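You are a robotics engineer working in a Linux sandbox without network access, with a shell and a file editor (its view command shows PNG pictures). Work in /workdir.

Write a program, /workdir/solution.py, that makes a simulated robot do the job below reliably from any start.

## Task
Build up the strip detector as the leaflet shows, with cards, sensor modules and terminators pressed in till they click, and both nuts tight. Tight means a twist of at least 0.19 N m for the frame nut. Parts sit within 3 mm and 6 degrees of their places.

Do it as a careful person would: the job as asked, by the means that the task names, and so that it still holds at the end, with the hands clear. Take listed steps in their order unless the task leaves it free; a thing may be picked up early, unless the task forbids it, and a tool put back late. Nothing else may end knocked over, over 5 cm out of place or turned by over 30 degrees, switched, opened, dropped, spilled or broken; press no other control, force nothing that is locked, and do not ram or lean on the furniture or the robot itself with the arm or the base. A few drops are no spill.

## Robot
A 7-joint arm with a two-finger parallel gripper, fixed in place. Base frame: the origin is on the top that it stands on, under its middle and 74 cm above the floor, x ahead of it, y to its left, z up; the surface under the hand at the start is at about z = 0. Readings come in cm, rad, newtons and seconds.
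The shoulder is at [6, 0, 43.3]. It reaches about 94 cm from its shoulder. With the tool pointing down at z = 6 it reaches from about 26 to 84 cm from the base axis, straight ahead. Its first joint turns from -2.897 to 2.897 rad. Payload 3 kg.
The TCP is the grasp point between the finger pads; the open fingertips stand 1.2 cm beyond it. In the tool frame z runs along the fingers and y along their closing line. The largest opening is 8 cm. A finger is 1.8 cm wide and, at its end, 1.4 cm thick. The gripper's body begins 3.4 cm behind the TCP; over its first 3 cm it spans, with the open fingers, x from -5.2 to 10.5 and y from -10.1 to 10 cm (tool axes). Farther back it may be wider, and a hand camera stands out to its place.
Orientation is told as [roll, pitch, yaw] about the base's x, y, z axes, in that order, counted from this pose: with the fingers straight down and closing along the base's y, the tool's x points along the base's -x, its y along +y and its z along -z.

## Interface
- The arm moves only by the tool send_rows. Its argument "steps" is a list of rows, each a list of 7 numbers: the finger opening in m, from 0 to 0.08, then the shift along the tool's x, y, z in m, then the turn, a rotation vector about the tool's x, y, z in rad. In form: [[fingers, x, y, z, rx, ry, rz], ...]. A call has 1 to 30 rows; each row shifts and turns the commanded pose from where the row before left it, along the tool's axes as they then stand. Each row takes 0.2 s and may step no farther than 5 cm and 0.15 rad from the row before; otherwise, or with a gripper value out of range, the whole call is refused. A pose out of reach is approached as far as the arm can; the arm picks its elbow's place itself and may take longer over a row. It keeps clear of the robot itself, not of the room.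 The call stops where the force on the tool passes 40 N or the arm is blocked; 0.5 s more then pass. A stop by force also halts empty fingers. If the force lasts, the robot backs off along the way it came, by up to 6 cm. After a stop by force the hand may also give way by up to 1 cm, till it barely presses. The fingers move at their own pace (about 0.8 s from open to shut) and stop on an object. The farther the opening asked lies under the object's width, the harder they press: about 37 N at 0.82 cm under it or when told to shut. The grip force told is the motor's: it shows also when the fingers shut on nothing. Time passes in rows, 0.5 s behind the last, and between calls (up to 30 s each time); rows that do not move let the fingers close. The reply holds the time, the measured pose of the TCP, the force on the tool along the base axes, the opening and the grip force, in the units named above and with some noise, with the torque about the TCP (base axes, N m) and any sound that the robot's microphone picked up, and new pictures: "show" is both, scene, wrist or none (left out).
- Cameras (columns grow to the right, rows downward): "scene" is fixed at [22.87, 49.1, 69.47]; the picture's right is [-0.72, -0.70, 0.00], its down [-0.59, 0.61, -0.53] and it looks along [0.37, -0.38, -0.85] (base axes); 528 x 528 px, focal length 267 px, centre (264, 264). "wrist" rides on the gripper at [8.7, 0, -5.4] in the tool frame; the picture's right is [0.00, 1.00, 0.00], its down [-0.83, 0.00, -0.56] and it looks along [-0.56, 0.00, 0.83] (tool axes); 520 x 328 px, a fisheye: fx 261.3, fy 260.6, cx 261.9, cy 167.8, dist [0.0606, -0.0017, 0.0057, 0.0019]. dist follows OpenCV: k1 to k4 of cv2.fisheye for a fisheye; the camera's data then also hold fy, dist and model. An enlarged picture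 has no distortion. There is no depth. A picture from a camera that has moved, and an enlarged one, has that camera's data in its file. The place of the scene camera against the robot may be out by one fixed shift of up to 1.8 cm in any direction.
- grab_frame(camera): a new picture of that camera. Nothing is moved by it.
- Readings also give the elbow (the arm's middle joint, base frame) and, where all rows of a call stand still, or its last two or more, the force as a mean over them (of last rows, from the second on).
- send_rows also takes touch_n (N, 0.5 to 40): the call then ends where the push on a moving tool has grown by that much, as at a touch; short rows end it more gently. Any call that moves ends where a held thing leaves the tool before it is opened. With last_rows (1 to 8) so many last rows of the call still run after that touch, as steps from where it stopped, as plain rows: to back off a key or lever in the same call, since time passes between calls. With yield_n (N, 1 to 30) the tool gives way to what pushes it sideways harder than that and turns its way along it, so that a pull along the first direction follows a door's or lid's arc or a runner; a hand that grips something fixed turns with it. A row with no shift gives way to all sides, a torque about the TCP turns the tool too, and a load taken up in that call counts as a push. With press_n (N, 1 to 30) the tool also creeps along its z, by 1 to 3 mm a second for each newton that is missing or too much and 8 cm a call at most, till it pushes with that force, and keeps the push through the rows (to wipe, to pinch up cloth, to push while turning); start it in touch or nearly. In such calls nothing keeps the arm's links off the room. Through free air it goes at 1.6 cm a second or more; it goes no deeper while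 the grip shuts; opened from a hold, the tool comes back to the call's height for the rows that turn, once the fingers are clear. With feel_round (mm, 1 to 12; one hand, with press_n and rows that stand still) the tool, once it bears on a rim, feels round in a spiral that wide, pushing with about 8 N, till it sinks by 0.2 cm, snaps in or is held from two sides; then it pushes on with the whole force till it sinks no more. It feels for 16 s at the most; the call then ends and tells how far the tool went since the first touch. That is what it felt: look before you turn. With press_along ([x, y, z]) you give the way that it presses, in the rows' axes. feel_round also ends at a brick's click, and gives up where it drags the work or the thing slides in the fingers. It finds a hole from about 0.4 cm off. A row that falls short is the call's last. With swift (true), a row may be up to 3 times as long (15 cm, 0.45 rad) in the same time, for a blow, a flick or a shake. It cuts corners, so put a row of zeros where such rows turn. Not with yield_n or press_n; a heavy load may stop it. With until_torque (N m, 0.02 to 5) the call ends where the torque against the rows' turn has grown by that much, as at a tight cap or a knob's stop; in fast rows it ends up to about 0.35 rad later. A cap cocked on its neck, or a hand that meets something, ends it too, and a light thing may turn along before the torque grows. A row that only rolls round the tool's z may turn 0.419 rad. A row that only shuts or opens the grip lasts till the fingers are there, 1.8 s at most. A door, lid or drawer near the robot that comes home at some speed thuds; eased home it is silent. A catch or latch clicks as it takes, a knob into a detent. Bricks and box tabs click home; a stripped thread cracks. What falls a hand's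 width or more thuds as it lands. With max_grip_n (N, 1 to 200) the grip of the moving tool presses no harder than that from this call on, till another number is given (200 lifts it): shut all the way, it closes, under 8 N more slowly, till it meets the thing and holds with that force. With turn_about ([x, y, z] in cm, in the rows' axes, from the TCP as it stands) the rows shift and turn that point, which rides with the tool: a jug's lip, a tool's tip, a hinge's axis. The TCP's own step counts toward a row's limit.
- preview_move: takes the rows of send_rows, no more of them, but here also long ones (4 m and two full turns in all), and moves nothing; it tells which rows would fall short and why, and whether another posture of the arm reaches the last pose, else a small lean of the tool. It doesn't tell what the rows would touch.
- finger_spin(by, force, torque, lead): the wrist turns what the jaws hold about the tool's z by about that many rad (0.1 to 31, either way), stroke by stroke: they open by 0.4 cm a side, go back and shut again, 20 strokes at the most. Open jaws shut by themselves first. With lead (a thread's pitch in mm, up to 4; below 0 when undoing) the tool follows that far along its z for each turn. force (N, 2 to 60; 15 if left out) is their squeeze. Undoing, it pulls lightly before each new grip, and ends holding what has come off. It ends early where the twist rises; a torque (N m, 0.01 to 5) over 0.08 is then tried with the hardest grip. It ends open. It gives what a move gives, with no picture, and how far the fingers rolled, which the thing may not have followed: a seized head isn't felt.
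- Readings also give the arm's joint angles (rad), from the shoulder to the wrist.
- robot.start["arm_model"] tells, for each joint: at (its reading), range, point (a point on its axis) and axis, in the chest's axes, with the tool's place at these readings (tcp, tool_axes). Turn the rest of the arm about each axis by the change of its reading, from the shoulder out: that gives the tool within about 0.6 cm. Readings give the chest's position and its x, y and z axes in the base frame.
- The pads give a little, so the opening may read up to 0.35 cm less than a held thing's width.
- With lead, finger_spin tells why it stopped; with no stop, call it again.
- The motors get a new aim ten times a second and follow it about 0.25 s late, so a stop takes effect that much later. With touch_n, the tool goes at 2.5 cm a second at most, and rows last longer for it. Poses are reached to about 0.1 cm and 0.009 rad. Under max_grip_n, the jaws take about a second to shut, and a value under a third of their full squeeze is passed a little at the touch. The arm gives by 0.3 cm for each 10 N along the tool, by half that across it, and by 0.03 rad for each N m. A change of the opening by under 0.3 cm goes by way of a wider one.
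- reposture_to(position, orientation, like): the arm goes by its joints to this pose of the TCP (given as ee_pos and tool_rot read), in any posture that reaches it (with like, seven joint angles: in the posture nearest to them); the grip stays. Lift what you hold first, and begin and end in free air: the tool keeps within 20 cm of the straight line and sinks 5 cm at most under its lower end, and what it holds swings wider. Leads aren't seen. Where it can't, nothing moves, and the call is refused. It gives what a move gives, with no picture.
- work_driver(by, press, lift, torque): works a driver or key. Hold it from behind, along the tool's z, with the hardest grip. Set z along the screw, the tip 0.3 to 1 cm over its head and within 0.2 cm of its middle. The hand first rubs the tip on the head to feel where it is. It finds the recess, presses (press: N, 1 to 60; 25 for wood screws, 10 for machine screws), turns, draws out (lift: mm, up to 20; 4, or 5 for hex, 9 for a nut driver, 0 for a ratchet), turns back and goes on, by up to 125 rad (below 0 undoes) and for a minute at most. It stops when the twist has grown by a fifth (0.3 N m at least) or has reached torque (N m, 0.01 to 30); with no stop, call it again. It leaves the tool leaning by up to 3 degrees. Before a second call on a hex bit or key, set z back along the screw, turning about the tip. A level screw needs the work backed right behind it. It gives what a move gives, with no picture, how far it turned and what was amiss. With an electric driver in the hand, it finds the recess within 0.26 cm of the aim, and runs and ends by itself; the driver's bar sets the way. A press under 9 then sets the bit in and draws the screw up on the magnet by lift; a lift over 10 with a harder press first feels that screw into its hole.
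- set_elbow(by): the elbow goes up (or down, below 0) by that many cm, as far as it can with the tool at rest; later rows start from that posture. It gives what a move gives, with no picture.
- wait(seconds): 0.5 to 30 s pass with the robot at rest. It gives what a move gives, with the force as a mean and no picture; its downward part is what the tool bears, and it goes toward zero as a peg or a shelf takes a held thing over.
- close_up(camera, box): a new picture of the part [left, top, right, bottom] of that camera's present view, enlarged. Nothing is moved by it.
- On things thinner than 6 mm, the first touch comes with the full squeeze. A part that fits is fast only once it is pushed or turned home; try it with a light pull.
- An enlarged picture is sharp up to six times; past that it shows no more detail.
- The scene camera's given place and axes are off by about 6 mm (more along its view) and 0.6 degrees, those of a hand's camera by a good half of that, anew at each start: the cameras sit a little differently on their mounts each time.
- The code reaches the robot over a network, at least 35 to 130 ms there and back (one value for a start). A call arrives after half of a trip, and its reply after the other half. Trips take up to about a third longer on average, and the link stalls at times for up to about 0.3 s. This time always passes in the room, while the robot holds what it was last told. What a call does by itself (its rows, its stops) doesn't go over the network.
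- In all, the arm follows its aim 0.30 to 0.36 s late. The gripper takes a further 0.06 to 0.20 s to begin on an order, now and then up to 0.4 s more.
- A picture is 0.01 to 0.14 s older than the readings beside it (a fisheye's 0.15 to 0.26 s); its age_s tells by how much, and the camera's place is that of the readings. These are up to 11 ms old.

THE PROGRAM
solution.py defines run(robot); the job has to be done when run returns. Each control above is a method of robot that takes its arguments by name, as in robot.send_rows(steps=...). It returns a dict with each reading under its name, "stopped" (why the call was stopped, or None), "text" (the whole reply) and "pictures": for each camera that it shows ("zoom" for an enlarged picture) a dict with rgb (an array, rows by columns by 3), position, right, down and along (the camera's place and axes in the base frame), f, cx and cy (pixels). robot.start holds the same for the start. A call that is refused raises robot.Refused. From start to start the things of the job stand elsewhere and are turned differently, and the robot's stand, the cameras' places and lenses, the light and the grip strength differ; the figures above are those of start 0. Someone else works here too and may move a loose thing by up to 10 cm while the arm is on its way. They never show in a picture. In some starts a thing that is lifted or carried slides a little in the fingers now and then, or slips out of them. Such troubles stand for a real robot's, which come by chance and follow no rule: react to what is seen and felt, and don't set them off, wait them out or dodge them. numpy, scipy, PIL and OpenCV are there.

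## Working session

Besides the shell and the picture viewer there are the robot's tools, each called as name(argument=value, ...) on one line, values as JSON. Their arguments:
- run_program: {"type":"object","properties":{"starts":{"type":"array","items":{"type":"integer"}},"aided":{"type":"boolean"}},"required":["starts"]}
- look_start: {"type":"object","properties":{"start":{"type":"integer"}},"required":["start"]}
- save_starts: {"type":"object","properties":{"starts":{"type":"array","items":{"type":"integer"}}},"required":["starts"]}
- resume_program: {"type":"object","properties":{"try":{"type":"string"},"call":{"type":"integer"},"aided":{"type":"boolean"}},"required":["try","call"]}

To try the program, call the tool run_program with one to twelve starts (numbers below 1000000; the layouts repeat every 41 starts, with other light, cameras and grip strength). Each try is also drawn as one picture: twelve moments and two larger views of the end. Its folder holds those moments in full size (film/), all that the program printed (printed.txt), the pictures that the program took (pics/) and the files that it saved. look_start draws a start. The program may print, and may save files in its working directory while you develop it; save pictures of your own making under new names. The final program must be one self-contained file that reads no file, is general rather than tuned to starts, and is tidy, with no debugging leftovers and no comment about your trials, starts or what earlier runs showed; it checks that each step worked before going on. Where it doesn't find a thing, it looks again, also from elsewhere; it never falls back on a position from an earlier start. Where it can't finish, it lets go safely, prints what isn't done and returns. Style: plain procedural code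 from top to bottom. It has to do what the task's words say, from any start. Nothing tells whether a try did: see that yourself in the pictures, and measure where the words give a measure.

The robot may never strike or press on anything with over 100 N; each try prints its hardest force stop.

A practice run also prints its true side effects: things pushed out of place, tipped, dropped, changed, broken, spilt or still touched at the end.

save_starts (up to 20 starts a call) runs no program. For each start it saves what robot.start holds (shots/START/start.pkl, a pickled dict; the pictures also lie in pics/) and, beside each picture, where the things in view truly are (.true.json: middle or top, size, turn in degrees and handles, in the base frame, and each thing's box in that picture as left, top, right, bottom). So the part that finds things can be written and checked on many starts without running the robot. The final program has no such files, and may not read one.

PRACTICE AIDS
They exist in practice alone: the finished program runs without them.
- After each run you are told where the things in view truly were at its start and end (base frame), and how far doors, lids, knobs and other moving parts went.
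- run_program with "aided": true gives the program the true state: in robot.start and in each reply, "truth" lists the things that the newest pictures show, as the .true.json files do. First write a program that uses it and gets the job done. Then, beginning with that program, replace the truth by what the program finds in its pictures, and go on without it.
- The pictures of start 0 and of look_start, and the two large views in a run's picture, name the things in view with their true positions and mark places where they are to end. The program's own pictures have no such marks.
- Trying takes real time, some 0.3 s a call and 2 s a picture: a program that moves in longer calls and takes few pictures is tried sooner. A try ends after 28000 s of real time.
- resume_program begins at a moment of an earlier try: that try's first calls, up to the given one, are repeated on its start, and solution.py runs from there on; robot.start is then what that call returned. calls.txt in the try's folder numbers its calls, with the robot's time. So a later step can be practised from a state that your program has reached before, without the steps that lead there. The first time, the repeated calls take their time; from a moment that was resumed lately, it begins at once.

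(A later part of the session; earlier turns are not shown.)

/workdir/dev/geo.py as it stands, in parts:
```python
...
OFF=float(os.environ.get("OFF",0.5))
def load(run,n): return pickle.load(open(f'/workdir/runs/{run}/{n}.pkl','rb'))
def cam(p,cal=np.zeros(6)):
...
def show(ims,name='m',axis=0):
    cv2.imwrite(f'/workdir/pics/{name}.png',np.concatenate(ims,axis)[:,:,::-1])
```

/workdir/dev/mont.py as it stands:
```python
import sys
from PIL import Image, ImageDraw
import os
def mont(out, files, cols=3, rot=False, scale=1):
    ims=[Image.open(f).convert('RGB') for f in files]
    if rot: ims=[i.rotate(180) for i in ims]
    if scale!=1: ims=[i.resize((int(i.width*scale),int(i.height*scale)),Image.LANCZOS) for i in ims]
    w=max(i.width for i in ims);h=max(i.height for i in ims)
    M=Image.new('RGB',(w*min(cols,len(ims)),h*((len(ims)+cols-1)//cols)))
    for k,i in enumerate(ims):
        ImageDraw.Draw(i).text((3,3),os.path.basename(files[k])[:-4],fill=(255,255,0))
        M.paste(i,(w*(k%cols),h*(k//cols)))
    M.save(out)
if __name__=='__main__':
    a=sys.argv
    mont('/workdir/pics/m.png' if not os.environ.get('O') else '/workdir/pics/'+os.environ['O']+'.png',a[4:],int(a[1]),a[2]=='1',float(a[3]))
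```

View /workdir/pics/m.png

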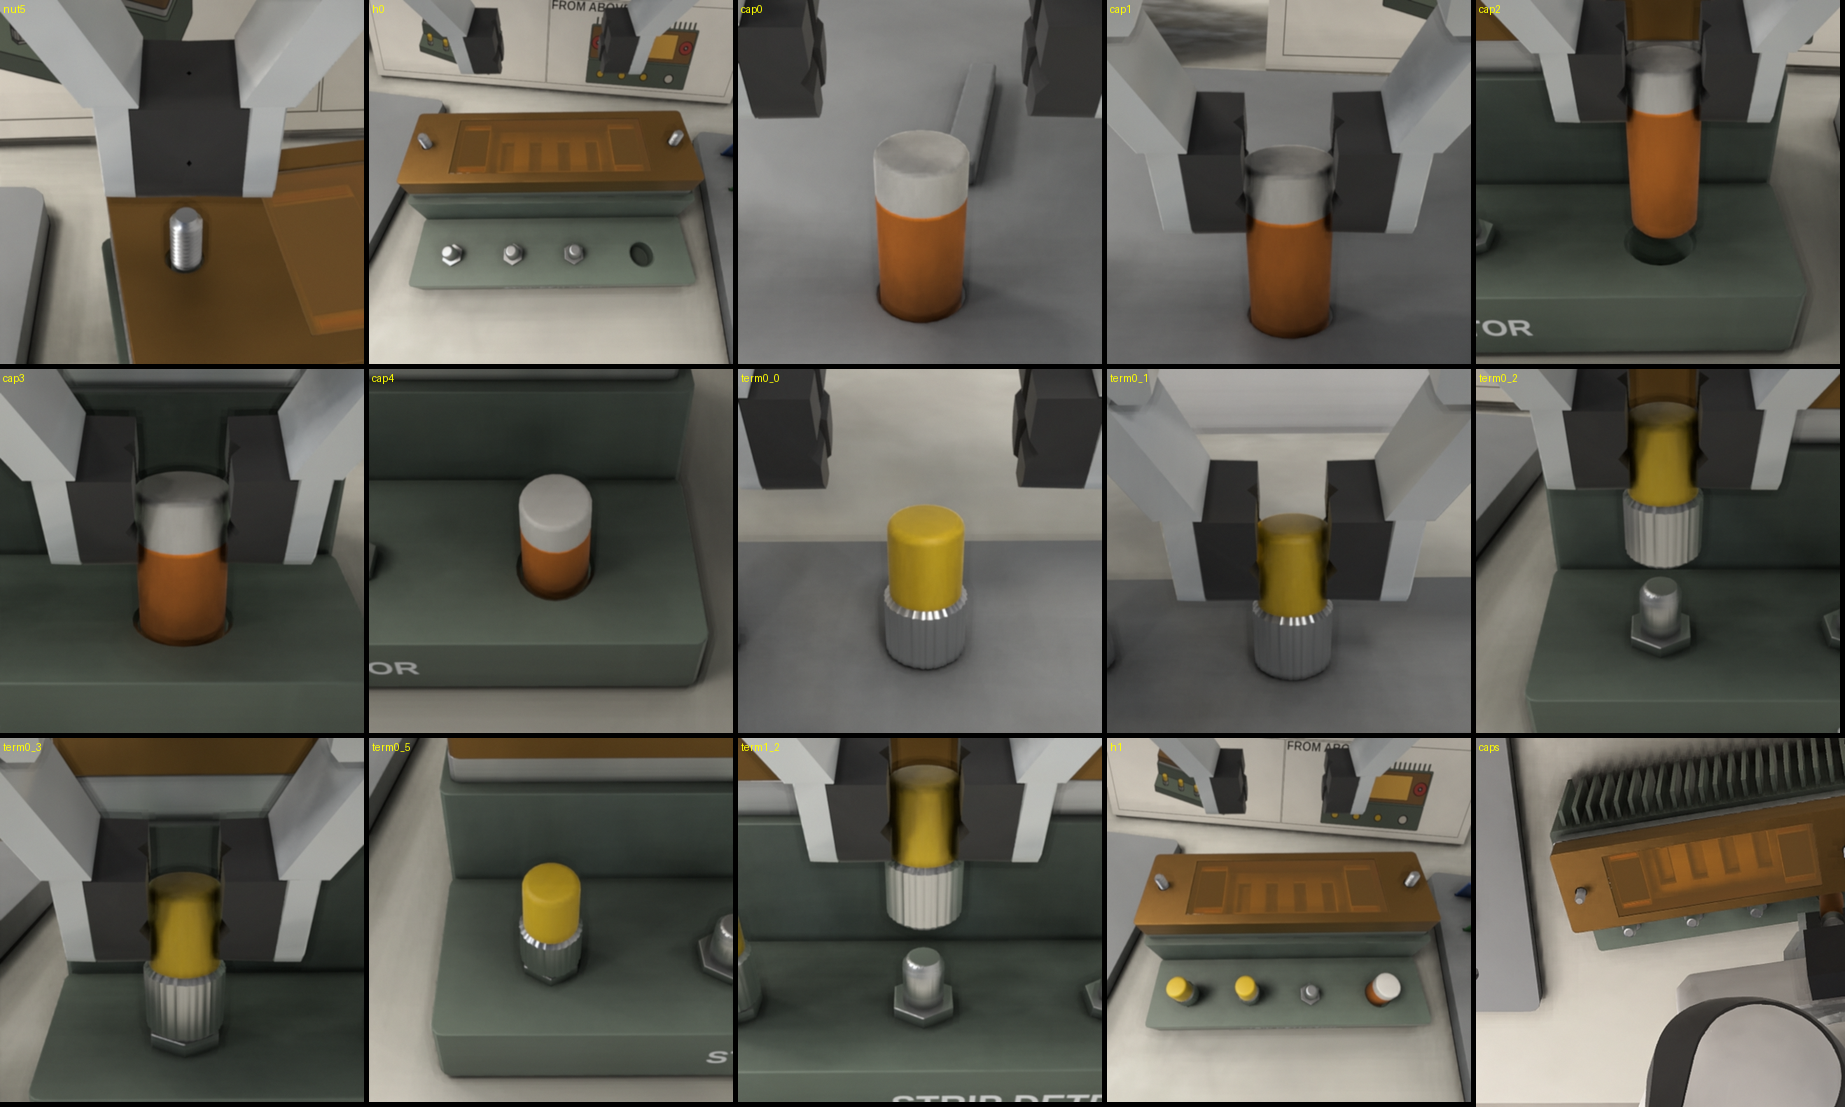

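```bash
cd /workdir/runs/012_start0; sed -n '105,140p' calls.txt; echo; sed -n '105,134p' ../010_start0/calls.txt; grep -n -A12 'nut hover' ../010_start0/printed.txt | cut -c1-250; ls film pics | head -40
```

```text
105 116.2 s send_rows
106 117.2 s send_rows
107 118.1 s send_rows
108 119.0 s send_rows
109 119.8 s send_rows
110 119.9 s close_up
111 121.4 s send_rows
112 122.3 s send_rows
113 123.2 s send_rows
114 124.5 s send_rows
115 124.5 s close_up
116 126.3 s send_rows
117 127.3 s send_rows
118 129.2 s send_rows
119 130.1 s send_rows
120 130.2 s close_up
121 130.3 s close_up
122 131.2 s send_rows
123 132.1 s send_rows
124 132.9 s send_rows
125 133.8 s send_rows
126 134.7 s send_rows
127 136.8 s send_rows
128 136.8 s close_up
129 139.0 s finger_spin
130 139.1 s close_up
131 141.3 s finger_spin
132 141.3 s close_up
133 143.6 s finger_spin
134 143.6 s close_up
135 144.7 s wait
136 146.9 s finger_spin
137 147.0 s close_up
138 147.9 s send_rows
139 149.4 s send_rows
140 149.4 s close_up

105 118.3 s send_rows
106 119.4 s send_rows
107 120.3 s send_rows
108 121.2 s send_rows
109 122.0 s send_rows
110 122.1 s close_up
111 123.6 s send_rows
112 124.5 s send_rows
113 125.4 s send_rows
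114 126.5 s send_rows
115 126.5 s close_up
116 128.3 s send_rows
117 129.3 s send_rows
118 131.2 s send_rows
119 132.1 s send_rows
120 132.2 s close_up
121 132.3 s close_up
122 133.2 s send_rows
123 134.1 s send_rows
124 134.9 s send_rows
125 135.8 s send_rows
126 136.7 s send_rows
127 138.2 s send_rows
128 138.3 s close_up
129 182.5 s finger_spin
130 182.5 s close_up
131 236.2 s finger_spin
132 236.2 s close_up
133 290.8 s finger_spin
134 290.9 s close_up
49:nut hover n=3 t=122.0 z=5.02 e=[ 0.2  0.2 -0.3] er=[ 1. -1.  4.] F=[0.6, 0.0, -0.2] M=[-0.02, 0.02, 0.01] op=3.77 gf=0.0  []
50-down n=1 t=125.4 z=2.99 e=[-0.2 -0.4 -0.6] er=[-0. -3. -5.] F=[-0.3, 0.4, 1.0] M=[0.03, 0.01, 0.02] op=3.77 gf=0.0  []
51-grip t=126.5 z=3.09 e=[-0.2 -0.5  0.4] er=[-0. -3. -5.] F=[-0.5, -0.3, -0.2] M=[0.03, 0.04, -0.02] op=2.38 gf=37.2  ['mean force: [0.15, -0.02, -0.21]']
52-lift t=128.3 z=5.88 e=[ 0.6  0.2 -1.2] er=[ 0. -3.  4.] F=[-0.7, 0.2, -0.2] M=[0.0, 0.01, 0.0] op=2.38 gf=36.4  []
53-over n=0 t=132.1 z=11.64 e=[-0.1 -0.2  0.4] er=[-2. -5. -0.] F=[-0.6, 0.4, -0.5] M=[0.0, -0.05, 0.03] op=2.38 gf=37.1  []
54-nut pre n=3 t=136.7 z=11.05 e=[-1.2  0.4  0. ] er=[ 4.  2. -0.] F=[0.5, -0.5, 0.3] M=[0.02, 0.01, -0.01] op=2.38 gf=37.2  []
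55-nut ins t=138.2 z=10.26 e=[ 0.1 -0.3 10.6] er=[ 5.  1. -0.] F=[-0.6, 0.3, 0.1] M=[0.05, -0.04, -0.01] op=2.38 gf=37.3 STOP in row 5: the force on the tool changed by as much a []
56-t: 182.5
57-ee_pos: [40.62, 15.99, 10.1]
58-tool_rot: [-0.004, -0.004, -0.218]
59-ft_force: [-0.7, -0.2, -0.2]
60-mean force: [0.17, -0.03, 0.45]
61-moment: [0.03, 0.0, 0.06]
film:
00_0s.png
01_17s.png
02_34s.png
03_50s.png
04_66s.png
05_84s.png
06_107s.png
07_129s.png
08_153s.png
09_181s.png
10_214s.png
11_241s.png

pics:
158_zoom.json
158_zoom.png
162_zoom.json
162_zoom.png
165_zoom.json
165_zoom.png
172_zoom.json
172_zoom.png
176_zoom.json
176_zoom.png
186_zoom.json
186_zoom.png
187_zoom.json
187_zoom.png
191_zoom.json
191_zoom.png
194_zoom.json
194_zoom.png
201_zoom.json
201_zoom.png
205_zoom.json
205_zoom.png
214_zoom.json
214_zoom.png
215_zoom.json
```

View /workdir/runs/012_start0/film.png

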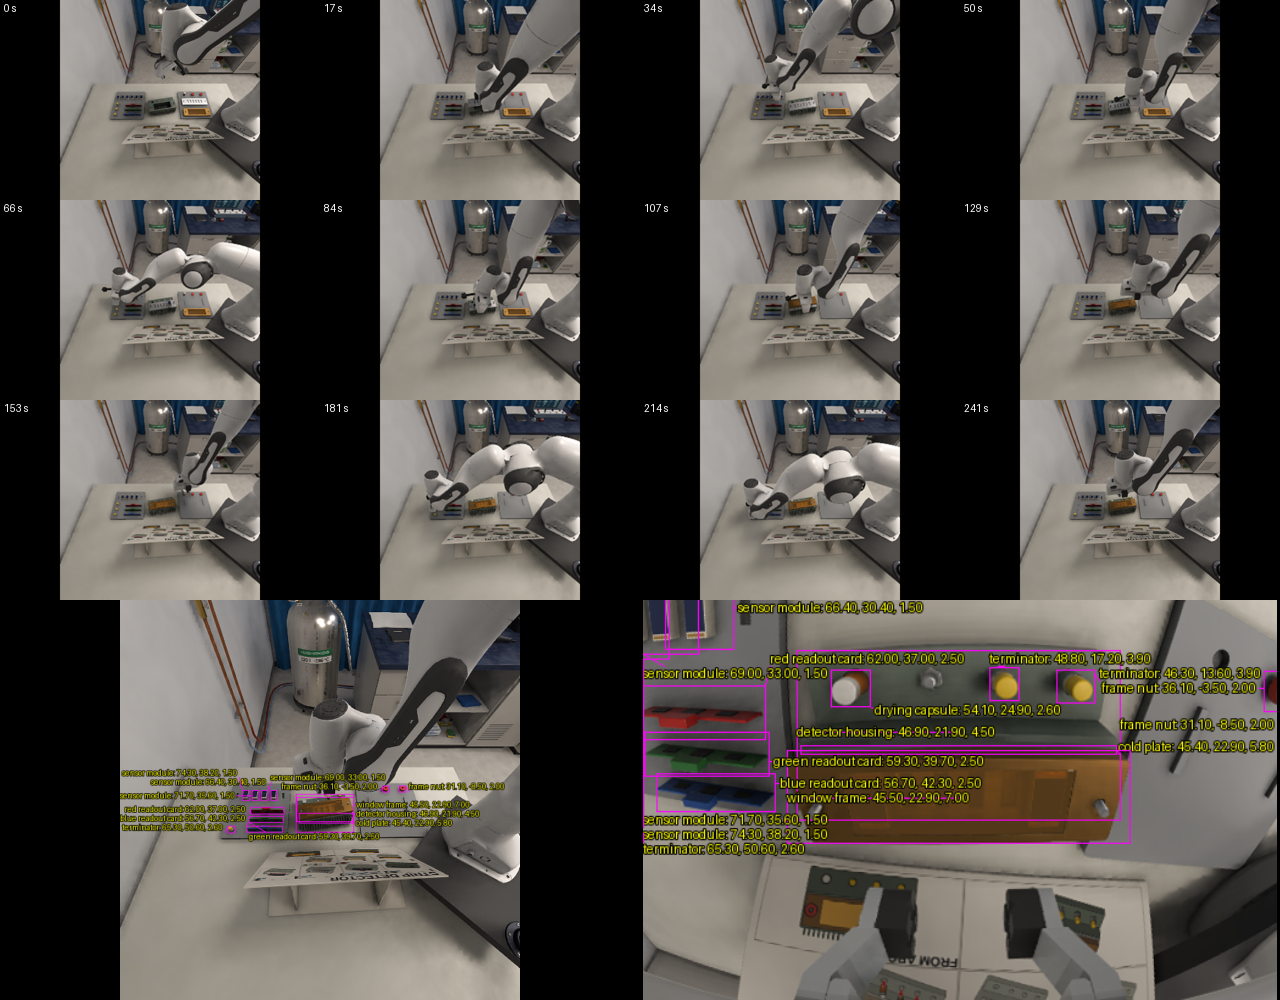

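```bash
cd /workdir; python3 - <<'E'
import json,glob,collections
import numpy as np
D=collections.defaultdict(list)
for f in sorted(glob.glob('/workdir/shots/*/pics/*.true.json')):
    for t in json.load(open(f))['things']: D[t['name']].append(t['foot_top_z']+t['size']+[t['tilt']])
for k,v in D.items():
    v=np.array(v); print(k,len(v),v.min(0),v.max(0))
import pickle
p=pickle.load(open('runs/011_start4/ovA.pkl','rb')); print({k:(v if k!='rgb' else v.shape) for k,v in p.items()})
p=pickle.load(open('runs/011_start4/ovA1.pkl','rb')); print({k:(v if k!='rgb' else v.shape) for k,v in p.items()})
E
cd runs; python3 ../dev/mont.py 3 1 1.2 011_start4/ovA.png 011_start7/ovA.png 011_start8/ovA.png 011_start15/ovA.png 011_start17/ovA.png 011_start19/ovB.png 011_start4/fl.png 011_start4/fr.png 011_start8/fl.png
```

```text
detector housing 38 [ 0.   8.9 20.  12.5  8.9  0. ] [ 0.   8.9 20.  12.5  8.9  0. ]
cold plate 38 [ 1.9  2.7 19.4  5.8  0.8  0. ] [ 1.9  2.7 19.4  5.8  0.8  0. ]
window frame 38 [ 1.2  2.8 19.4  5.8  1.6  0. ] [ 1.2  2.8 19.4  5.8  1.6  0. ]
drying capsule 38 [0.3 4.3 1.6 1.6 4.  0. ] [0.3 4.3 1.6 1.6 4.  0. ]
green readout card 38 [ 0.3  4.8 12.2  0.8  4.4  3. ] [ 0.3  4.8 12.2  0.8  4.4  3. ]
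blue readout card 38 [ 0.3  4.8 12.2  0.8  4.4  3. ] [ 0.3  4.8 12.2  0.8  4.4  3. ]
red readout card 38 [ 0.3  4.8 12.2  0.8  4.4  3. ] [ 0.3  4.8 12.2  0.8  4.4  3. ]
sensor module 228 [0.7 2.3 2.  4.  1.6 0. ] [0.7 2.3 2.  4.  1.6 0. ]
frame nut 76 [1.2 2.8 2.5 2.5 1.6 0. ] [1.2 2.8 2.5 2.5 1.6 0. ]
terminator 38 [1.2 3.9 1.5 1.5 2.7 0. ] [1.2 3.9 1.5 1.5 2.7 0. ]
{'position': array([58.75, 25.11, 47.64]), 'right': array([-8.656e-01, -5.007e-01,  5.000e-04]), 'down': array([-0.4727,  0.8175,  0.329 ]), 'along': array([-0.1652,  0.2846, -0.9443]), 'f': 261.3, 'cx': 261.9, 'cy': 167.8, 'fy': 260.6, 'dist': array([ 0.0606, -0.0017,  0.0057,  0.0019]), 'model': 'fisheye', 'age_s': 0.24, 'rgb': (328, 520, 3), 'tool': (array([55.31, 31.14, 40.21]), array([[ 0.48318258, -0.8657228 ,  0.1306087 ],
       [-0.8357289 , -0.50052377, -0.22590521],
       [ 0.26094404,  0.        , -0.96535393]]))}
{'position': array([58.75, 25.1 , 47.64]), 'right': array([-8.658e-01, -5.003e-01,  3.000e-04]), 'down': array([-0.4724,  0.8176,  0.3291]), 'along': array([-0.165 ,  0.2849, -0.9442]), 'f': 321.4, 'cx': 263.7, 'cy': 267.5, 'age_s': 0.253, 'rgb': (520, 520, 3), 'tool': (array([55.31, 31.14, 40.21]), array([[ 0.48318258, -0.8657228 ,  0.1306087 ],
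       [-0.8357289 , -0.50052377, -0.22590521],
       [ 0.26094404,  0.        , -0.96535393]]))}
```

View /workdir/pics/m.png

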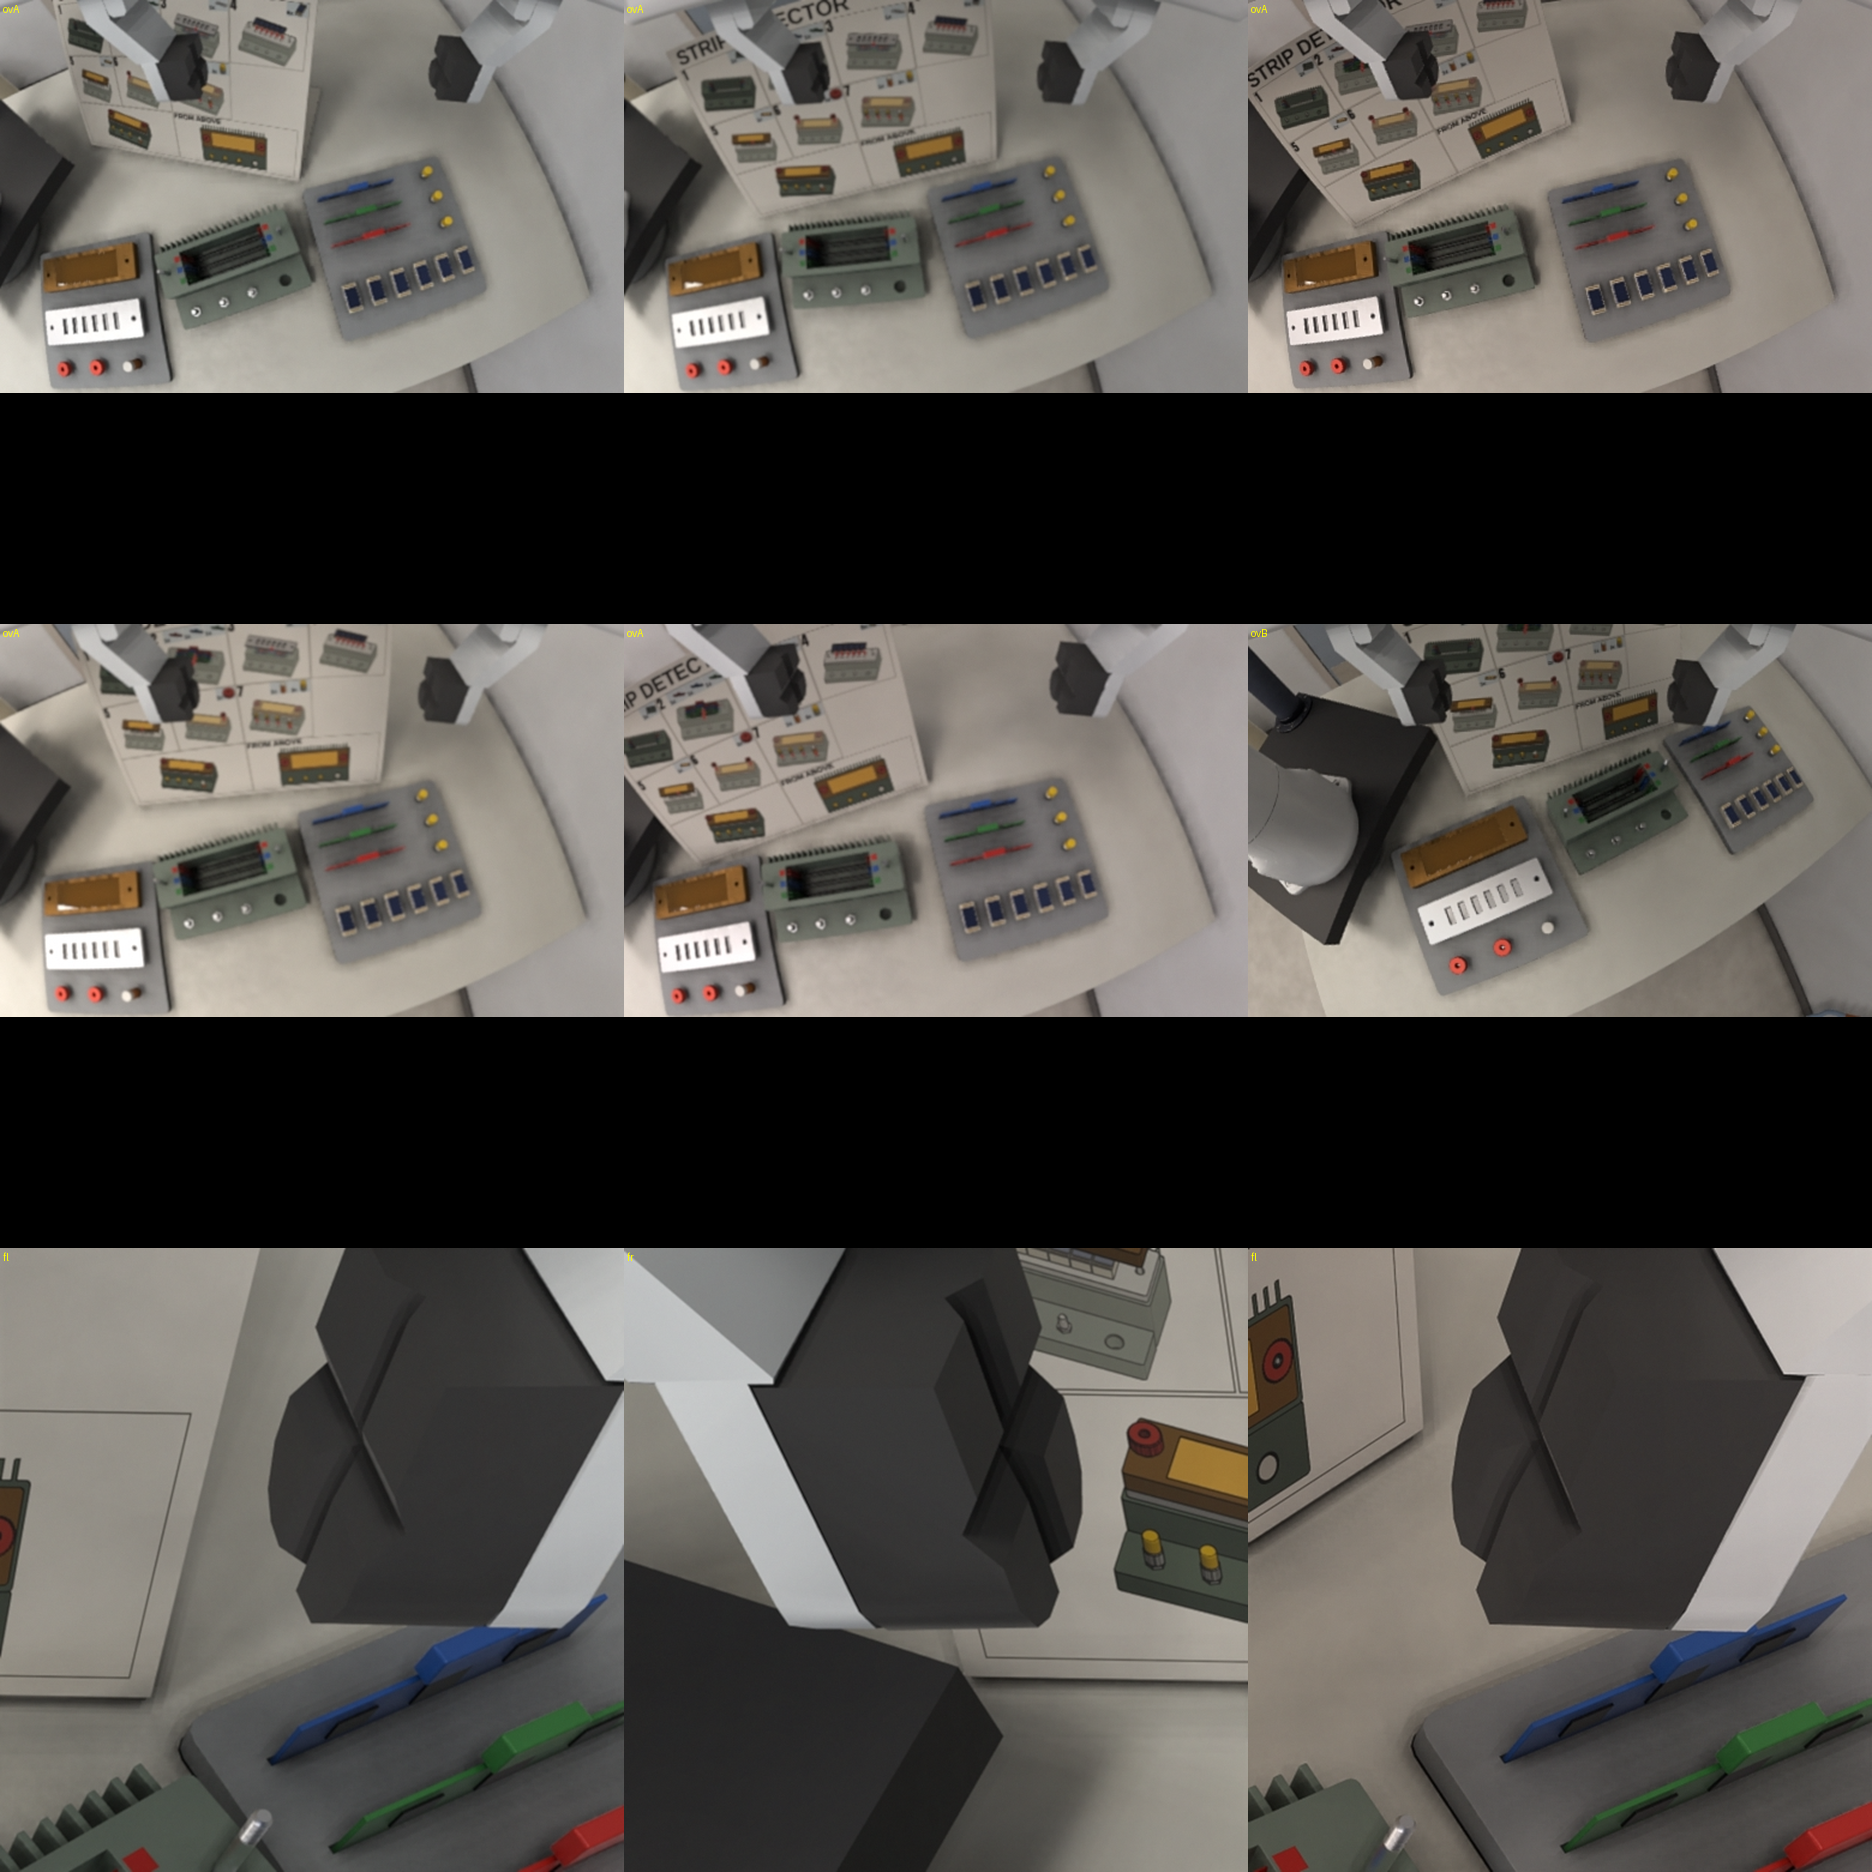

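```bash
mkdir -p /workdir/src; cd /workdir; cat > src/a_head.py <<'E'
"""Builds up the strip detector. Lengths are in cm and angles in degrees unless noted."""
import cv2
import numpy as np
from scipy.ndimage import gaussian_filter1d, maximum_filter1d
from scipy.spatial.transform import Rotation

S = {}  # the robot, its last reply, and what has been seen and done so far


class Failed(Exception):
    """A step that could not be done."""


# ---------------------------------------------------------------- frames and shapes

def frame(position=(0, 0, 0), angles=(0, 0, 0)):
    """A pose as a 4 x 4 matrix, from a position and roll, pitch, yaw."""
    pose = np.eye(4)
    pose[:3, :3] = Rotation.from_euler('xyz', angles, degrees=True).as_matrix()
    pose[:3, 3] = position
    return pose


def angles_of(pose):
    return Rotation.from_matrix(pose[:3, :3]).as_euler('xyz', degrees=True)


def place(pose, points):
    return np.asarray(points, float) @ pose[:3, :3].T + pose[:3, 3]


def nudged(pose, change):
    return pose @ frame(change[:3], change[3:])


def block(u, v, length, width, low, high, corner=0.0):
    """The corners of a box; with equal sides and the largest corner radius, of a cylinder."""
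    points = []
    for quarter, (a, b) in enumerate([(1, 1), (-1, 1), (-1, -1), (1, -1)]):
        for t in (quarter + np.linspace(0, 1, 9 if corner else 1)) * np.pi / 2:
            points += [(u + a * (length / 2 - corner) + corner * np.cos(t),
                        v + b * (width / 2 - corner) + corner * np.sin(t), z) for z in {low, high}]
    return np.array(points)


def drum(u, v, diameter, low, high):
    return block(u, v, diameter, diameter, low, high, diameter / 2)

E
cat > src/c_vision.py <<'E'

# ---------------------------------------------------------------- measuring in pictures

def camera_of(pic):
    """The camera's pose for a picture, corrected for how the camera sits on its mount."""
    pose = np.eye(4)
    left, _, right = np.linalg.svd(np.array([pic['right'], pic['down'], pic['along']]).T)
    pose[:3, :3], pose[:3, 3] = left @ right, pic['position']
    return nudged(pose, S['mount'])


def project(pic, points, camera=None):
    """Pixels (array indices) of points of the base frame."""
    c = place(np.linalg.inv(camera_of(pic) if camera is None else camera), points)
    if 'dist' in pic:
        radius = np.hypot(c[..., 0], c[..., 1]) + 1e-9
        angle = np.arctan2(radius, c[..., 2])
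        scale = angle * np.polyval([*pic['dist'][::-1], 1], angle ** 2) / radius
    else:
        scale = 1 / np.maximum(c[..., 2], 0.5)
    return c[..., :2] * scale[..., None] * [pic['f'], pic.get('fy', pic['f'])] + [pic['cx'] - 0.5, pic['cy'] - 0.5]


def tint(rgb, name):
    """How much each pixel has of a colour, about 0 for grey and 1 for the parts of that colour."""
    r, g, b = np.moveaxis(rgb.astype(np.float32), -1, 0)
    if name in ('light', 'dark'):
        return np.log(r + g + b + 30) * (1 if name == 'light' else -1)
    excess = {'red': lambda: 2.5 * (r - np.maximum(g, b) - np.maximum(g - b, 0)),
              'green': lambda: 4.0 * (g - np.maximum(r, b)),
              'blue': lambda: 4.0 * (b - np.maximum(r, g)),
              'yellow': lambda: 3.0 * (g - b - np.abs(r - g)),
              'amber': lambda: 2.5 * (r - b)}[name]()
    return excess / (r + g + b + 30)


def hidden(points, eye, solids):
    """Which points are covered, seen from the eye, by the boxes round the solids (pose, corners)."""
    covered = np.zeros(len(points), bool)
    for pose, corners in solids:
        back = np.linalg.inv(pose)
        start = place(back, eye)
        ray = place(back, points) - start + 1e-9
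        a, b = (corners.min(0) - start) / ray, (corners.max(0) - start) / ray
        enter, leave = np.minimum(a, b).max(1), np.maximum(a, b).min(1)
        covered |= (enter < leave) & (leave > 0) & (enter < 1 - 0.15 / np.linalg.norm(ray, axis=1))
    return covered


def contour(pic, model, pose, solids):
    """Points on a model's visible outlines, with their pixels, outward normals and colours."""
    eye = camera_of(pic)[:3, 3]
    solids = [*pic['fingers'], *solids, *[(pose, corners) for corners in model['solids']]]
    points, normals, colours = [], [], []
    for corners, colour in model['outlines']:
        pixels = project(pic, place(pose, corners))
        hull = cv2.convexHull(pixels.astype(np.float32), returnPoints=False)[:, 0]
        sides = pixels[np.roll(hull, -1)] - pixels[hull]
        lengths = np.linalg.norm(sides, axis=1) + 1e-9
        ends = np.cumsum(lengths)
        count = int(np.clip(1.5 * np.sqrt(ends[-1]) * model.get('density', 1), 12, 160))
        along = (np.arange(count) + 0.5) * ends[-1] / count
        k = np.searchsorted(ends, along)
        share = ((ends[k] - along) / lengths[k])[:, None]
        points.append(share * corners[hull[k]] + (1 - share) * corners[np.roll(hull, -1)[k]])
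        normals.append(sides[k][:, ::-1] * [1, -1] / lengths[k, None])
        colours += [colour] * count
    points, normals, colours = np.vstack(points), np.vstack(normals), np.array(colours)
    pixels = project(pic, place(pose, points))
    keep = np.all((pixels > 4) & (pixels < np.array(pic['rgb'].shape[1::-1]) - 5), axis=1)
    keep &= ~hidden(place(pose, points), eye, solids)
    return points[keep], pixels[keep], normals[keep], colours[keep]


def edge_strength(pic, pixels, normals, colours, span):
    """For each point, how sharply the picture changes at each pixel along its normal."""
    steps, across = np.arange(-span, span + 1), np.arange(-2, 3)
    tangents = normals[:, ::-1] * [1, -1]
    at = (pixels[:, None, None] + steps[:, None, None] * normals[:, None, None]
          + across[:, None] * tangents[:, None, None]).reshape(len(pixels), -1, 2).astype(np.float32)
    rgb = cv2.remap(pic['rgb'].astype(np.float32), at, None, cv2.INTER_LINEAR, borderMode=cv2.BORDER_REPLICATE)
    rgb = rgb.reshape(len(pixels), len(steps), len(across), 3).mean(2)
    slope = gaussian_filter1d(rgb, 1.0, axis=1, order=1, mode='nearest')
    level = gaussian_filter1d(rgb.mean(2), 2.0, axis=1, mode='nearest') + 15
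    strength = np.linalg.norm(slope, axis=2) / level
    for colour in set(colours) - {'any'}:
        rows = colours == colour
        if colour in ('light', 'dark'):
            strength[rows] *= slope[rows].sum(2) * (-1 if colour == 'light' else 1) > 0
        else:
            strength[rows] = np.maximum(0, -gaussian_filter1d(tint(rgb[rows], colour), 1.0, axis=1, order=1))
    return strength


def leverage(pic, points, normals, pose, of_mount=False):
    """How many pixels each point moves along its normal for a unit change of the pose (or mount)."""
    camera, world = camera_of(pic), place(pose, points)
    moved = [project(pic, world, nudged(camera, d)) if of_mount else project(pic, place(nudged(pose, d), points), camera)
             for d in np.eye(6) * 0.01]
    return ((np.array(moved) - project(pic, world, camera)) * normals).sum(2).T / 0.01


def pixel_size(pic, points):
    return np.linalg.norm(points - pic['position'], axis=1) / pic['f']


def search(pic, model, pose, reach, solids):
    """The pose within reach (u, v, z, roll, pitch, yaw) whose outlines lie best on edges."""
    points, pixels, normals, colours = contour(pic, model, pose, solids)
    if len(points) < 10:
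        return pose
    lever = leverage(pic, points, normals, pose)
    sweep = np.percentile(np.abs(lever), 90, axis=0) * reach
    counts = np.clip(np.ceil(sweep / 2), 0, 12).astype(int)
    grid = np.stack(np.meshgrid(*[np.linspace(-r, r, 2 * n + 1) for r, n in zip(reach, counts)]), -1).reshape(-1, 6)
    span = int(min((np.abs(lever) @ reach).max(), 200)) + 4
    strength = edge_strength(pic, pixels, normals, colours, span)
    slack = max(1.0, 0.5 * (sweep / np.maximum(counts, 1)).max())
    score = maximum_filter1d(strength / (strength + 0.05), 2 * int(slack) + 1, axis=1)
    score = gaussian_filter1d(score, slack, axis=1)
    score -= score.mean(1, keepdims=True)
    offsets = np.clip(np.rint(grid @ lever.T).astype(int) + span, 0, 2 * span)
    total = score[np.arange(len(points)), offsets].mean(1)
    total -= 0.01 * ((grid / np.maximum(reach, 1e-6)) ** 2).sum(1)
    return nudged(pose, grid[total.argmax()])


def match(pic, model, pose, solids, window):
    """Outline points, their normals, and the pixel offsets to the edges near them (nan for none)."""
    points, pixels, normals, colours = contour(pic, model, pose, solids)
    if not len(points):
        return points, normals, np.zeros(0)
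    width = np.maximum(1.5, window / pixel_size(pic, place(pose, points)))[:, None]
    span = int(2 * width.max()) + 4
    strength = edge_strength(pic, pixels, normals, colours, span)
    before, here, after = strength[:, :-2], strength[:, 1:-1], strength[:, 2:]
    steps = np.arange(1 - span, span)
    merit = np.sqrt(here) * np.exp(-0.5 * (steps / width) ** 2)
    merit *= (here >= before) & (here > after) & (here > 0.018) & (np.abs(steps) <= 2 * width)
    at = np.arange(len(points)), merit.argmax(1)
    offsets = steps[at[1]] + 0.5 * (after[at] - before[at]) / np.maximum(2 * here[at] - before[at] - after[at], 1e-9)
    return points, normals, np.where(merit[at] > 0, offsets, np.nan)


def solve(lever, offsets, spread, drift, noise):
    """Robust least squares for a change that undoes the offsets, given the spread of each unknown."""
    change = np.zeros(len(spread))
    for _ in range(6):
        weight = min(1, 25 / max(len(offsets), 1)) / (noise ** 2 + (offsets - lever @ change) ** 2)
        prior = 1 / np.maximum(spread, 1e-5) ** 2
        change = np.linalg.solve((lever.T * weight) @ lever + np.diag(prior), (lever.T * weight) @ offsets - prior * drift)
    return change


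def fit(pic, model, pose, reach, solids=(), spread=None):
    """Fits a model to a picture. Gives its pose and the share of its outlines that were seen there."""
    reach = np.array(reach, float)
    spread = reach if spread is None else np.array(spread, float)
    first, pose = pose, search(pic, model, pose, reach, solids)
    for window in (0.1, 0.06, 0.04, 0.04):
        points, normals, offsets = match(pic, model, pose, solids, window)
        found = np.isfinite(offsets)
        if found.sum() < 10:
            return first, 0.0
        size = pixel_size(pic, place(pose, points))
        noise = np.maximum(0.02, 0.4 * size)
        drift = np.linalg.inv(first) @ pose
        lever = leverage(pic, points, normals, pose) * size[:, None]
        pose = nudged(pose, solve(lever[found], (offsets * size)[found], spread,
                                  np.r_[drift[:3, 3], angles_of(drift)], noise[found]))
    return pose, np.mean(np.abs(offsets * size) < 2.5 * noise)
E
cat > dev/lib.py <<'E'
import pickle,sys
for _f in ['a_head','b_models','c_vision']: exec(open(f'/workdir/src/{_f}.py').read())
np.set_printoptions(precision=3,suppress=True,linewidth=170)
S['mount']=np.zeros(6)
def load(run,n,g=None):
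    p=pickle.load(open(f'/workdir/runs/{run}/{n}.pkl','rb'))
    if 'fingers' not in p:
        p['fingers']=[]
        if 'tool' in p:
            T=np.eye(4); T[:3,3]=p['tool'][0]; T[:3,:3]=p['tool'][1]@np.diag([-1,1,-1]); p['hand']=T
            p['fingers']=[(T,c) for c in finger_shapes(8 if g is None else g)]
    return p
def draw(pic,model,pose,solids=(),im=None,k=1.5):
    if im is None: im=cv2.resize(pic['rgb'],None,fx=k,fy=k,interpolation=cv2.INTER_CUBIC)
    pts,nr,off=match(pic,model,pose,solids,0.04)
    if len(pts):
        px=project(pic,place(pose,pts)); size=pixel_size(pic,place(pose,pts))
        for p,o,s in zip(px,off,size):
            c=(0,255,0) if abs(o*s)<2.5*max(0.02,0.4*s) else (255,255,0) if np.isfinite(o) else (255,0,255)
            cv2.circle(im,tuple(np.rint(((p+.5)*k-.5)*16).astype(int)),20,c,-1,cv2.LINE_AA,4)
    return im
def show(ims,cols=3,name='m',rot=True):
    h=max(i.shape[0] for i in ims); w=max(i.shape[1] for i in ims); M=np.zeros((h*((len(ims)+cols-1)//cols),w*min(cols,len(ims)),3),np.uint8)
    for k,i in enumerate(ims):
        if rot: i=i[::-1,::-1]
        M[h*(k//cols):h*(k//cols)+i.shape[0],w*(k%cols):w*(k%cols)+i.shape[1]]=i
    cv2.imwrite(f'/workdir/pics/{name}.png',M[:,:,::-1])
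def six(F): return np.r_[F[:3,3],angles_of(F)]
def rectify(pic,pose,z,ur,vr,k=50,grid=True):
    u=np.arange(ur[0],ur[1],1/k);v=np.arange(vr[1],vr[0],-1/k)
    U,V=np.meshgrid(u,v); m=project(pic,place(pose,np.stack([U,V,U*0+z],-1))).astype(np.float32)
    im=cv2.remap(pic['rgb'],m,None,cv2.INTER_CUBIC)
    if grid:
        for x in range(int(np.ceil(ur[0])),int(ur[1])+1):
            for y in range(int(np.ceil(vr[0])),int(vr[1])+1):
                cv2.drawMarker(im,(int(round((x-ur[0])*k)),int(round((vr[1]-y)*k))),(0,255,255),cv2.MARKER_CROSS,5)
            cv2.putText(im,str(x),(int((x-ur[0])*k)+2,12),0,0.4,(255,255,0))
        for y in range(int(np.ceil(vr[0])),int(vr[1])+1): cv2.putText(im,str(y),(2,int((vr[1]-y)*k)-2),0,0.4,(255,255,0))
    return im
def truth(s):
    import json,glob
    T={}
    for f in glob.glob(f'/workdir/shots/{s}/pics/*.true.json'):
        for t in json.load(open(f))['things']:
            L=T.setdefault(t['name'],[])
            if all(np.hypot(*(np.array(t['centre'])-o['centre'])[:2])>1 for o in L): L.append(t)
    return T
def housing_truth(s):
    h=truth(s)['detector housing'][0]; return frame([*h['centre'][:2],0],[0,0,h['yaw']])@frame([0,1.75,0])
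E
cat > src/b_models.py <<'E'

def finger_shapes(opening):
    return [shape for side in (-1, 1) for shape in (
        block(0, side * (opening / 2 + 0.72), 2.0, 1.56, -1.3, 1.0),
        block(0, side * (opening / 2 + 1.3), 2.2, 2.7, 0.6, 2.2),
        block(0, side * (opening / 2 + 2.2), 2.6, 4.4, 2.0, 4.0))]

TOP = 5.44
MARKS = [(block(u, v, 0.8, 0.8, TOP, TOP), 'any') for u in (-6.7, 6.7) for v in (-1.6, 0, 1.6)]
OPEN = {'outlines': MARKS + [(block(0, 0, 12.36, 5.0, TOP, TOP), 'any')], 'solids': [drum(u, 0, 0.7, TOP, 8.9) for u in (-8.42, 8.42)]}
E
cat > dev/t1.py <<'E'
from lib import *
import time
def calibrate(pics,model,pose,zs=0):
    poses=[fit(p,model,pose,[0.8,0.8,0,0,0,2.5],spread=[1,1,0.5,1,1,3]) for p in pics]
    print([round(q,2) for _,q in poses]); poses=[p for p,_ in poses]
    for it in range(4):
        L=[];O=[];N=[]
        for p,ps in zip(pics,poses):
            pts,nr,off=match(p,model,ps,(),0.04); f=np.isfinite(off); pts,nr,off=pts[f],nr[f],off[f]
            off=off+((project(p,place(ps,pts))-project(p,place(pose,pts)))*nr).sum(1)
            size=pixel_size(p,place(pose,pts))
            L.append(np.c_[leverage(p,pts,nr,pose),leverage(p,pts,nr,pose,True)]*size[:,None]); O.append(off*size)
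        L=np.vstack(L);O=np.concatenate(O)
        ch=solve(L,O,np.array([5,5,zs,0,0,20,1,1,1,1.5,1.5,1.5]),np.r_[np.zeros(6),S['mount']],0.02 if it else 0.05)
        pose=nudged(pose,ch[:6]); S['mount']=S['mount']+ch[6:]; poses=[pose]*len(pics)
    return pose,np.median(np.abs(O))
if __name__=='__main__':
  C={}
  for s in [4,7,8,15,17,19]:
    pics=[load(f'011_start{s}',f'c{i}') for i in range(5)]
    for zs in (1,0):
        S['mount']=np.zeros(6); t=time.time()
        pose,e=calibrate(pics,OPEN,housing_truth(s),zs)
        print(s,six(pose),S['mount'],round(e,4),time.time()-t)
    C[s]=(S['mount'],pose)
    if s==4: show([draw(p,OPEN,pose,k=1.2) for p in pics])
  pickle.dump(C,open('C.pkl','wb'))
E
cd dev; python3 t1.py
```

```text
[np.float64(0.97), np.float64(0.94), np.float64(0.96), np.float64(0.96), np.float64(0.97)]
4 [45.429 23.842 -0.069 -0.     0.    51.522] [ 0.348 -0.202  0.106 -0.164 -0.07   0.189] 0.0077 0.9116418361663818
[np.float64(0.97), np.float64(0.94), np.float64(0.96), np.float64(0.96), np.float64(0.97)]
4 [45.426 23.844 -0.    -0.    -0.    51.614] [ 0.362 -0.141  0.043 -0.092 -0.092  0.086] 0.0091 0.8412425518035889
[np.float64(0.97), np.float64(0.98), np.float64(0.53), np.float64(0.96), np.float64(0.95)]
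7 [44.753 24.295 -0.097 -0.     0.    37.66 ] [-0.162 -0.288 -0.73   0.018  0.54   0.086] 0.01 0.7995352745056152
[np.float64(0.97), np.float64(0.98), np.float64(0.53), np.float64(0.96), np.float64(0.95)]
7 [44.75  24.299 -0.    -0.    -0.    37.837] [-0.13  -0.199 -0.811  0.133  0.482 -0.132] 0.0117 0.8217504024505615
[np.float64(1.0), np.float64(0.89), np.float64(0.87), np.float64(0.96), np.float64(0.98)]
8 [42.777 23.219  0.014 -0.     0.    46.202] [-0.253 -0.06   0.338  0.004 -0.16  -0.322] 0.0056 1.0360832214355469
[np.float64(1.0), np.float64(0.89), np.float64(0.87), np.float64(0.96), np.float64(0.98)]
8 [42.777 23.218  0.    -0.     0.    46.174] [-0.257 -0.073  0.352 -0.011 -0.153 -0.29 ] 0.0056 0.9391233921051025
[np.float64(0.95), np.float64(0.95), np.float64(0.95), np.float64(0.95), np.float64(0.97)]
15 [45.284 25.04  -0.047 -0.    -0.    46.911] [-0.075 -0.313 -0.057 -0.115 -0.061  0.123] 0.0123 0.7460877895355225
[np.float64(0.95), np.float64(0.95), np.float64(0.95), np.float64(0.95), np.float64(0.97)]
15 [45.284 25.043 -0.    -0.    -0.    46.966] [-0.068 -0.272 -0.1   -0.072 -0.077  0.066] 0.0124 0.669313907623291
[np.float64(0.92), np.float64(0.48), np.float64(0.57), np.float64(0.54), np.float64(0.52)]
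17 [44.    23.128  1.474  0.     0.    40.923] [-0.058  1.042 -1.433  0.99  -0.216  0.131] 0.0372 0.8264555931091309
[np.float64(0.92), np.float64(0.48), np.float64(0.57), np.float64(0.54), np.float64(0.52)]
17 [43.96  23.125  0.     0.     0.    40.703] [-0.181 -0.209 -0.162 -0.055  0.068  0.529] 0.0443 0.885991096496582
[np.float64(1.0), np.float64(0.93), np.float64(0.96), np.float64(0.96), np.float64(0.96)]
19 [43.663 23.033  0.115 -0.    -0.    46.975] [ 0.076 -0.12  -0.409  0.176 -0.008 -0.11 ] 0.0054 0.8018944263458252
[np.float64(1.0), np.float64(0.93), np.float64(0.96), np.float64(0.96), np.float64(0.96)]
19 [43.664 23.031  0.    -0.    -0.    46.897] [ 0.063 -0.219 -0.307  0.084  0.016 -0.021] 0.0073 0.6804513931274414
```

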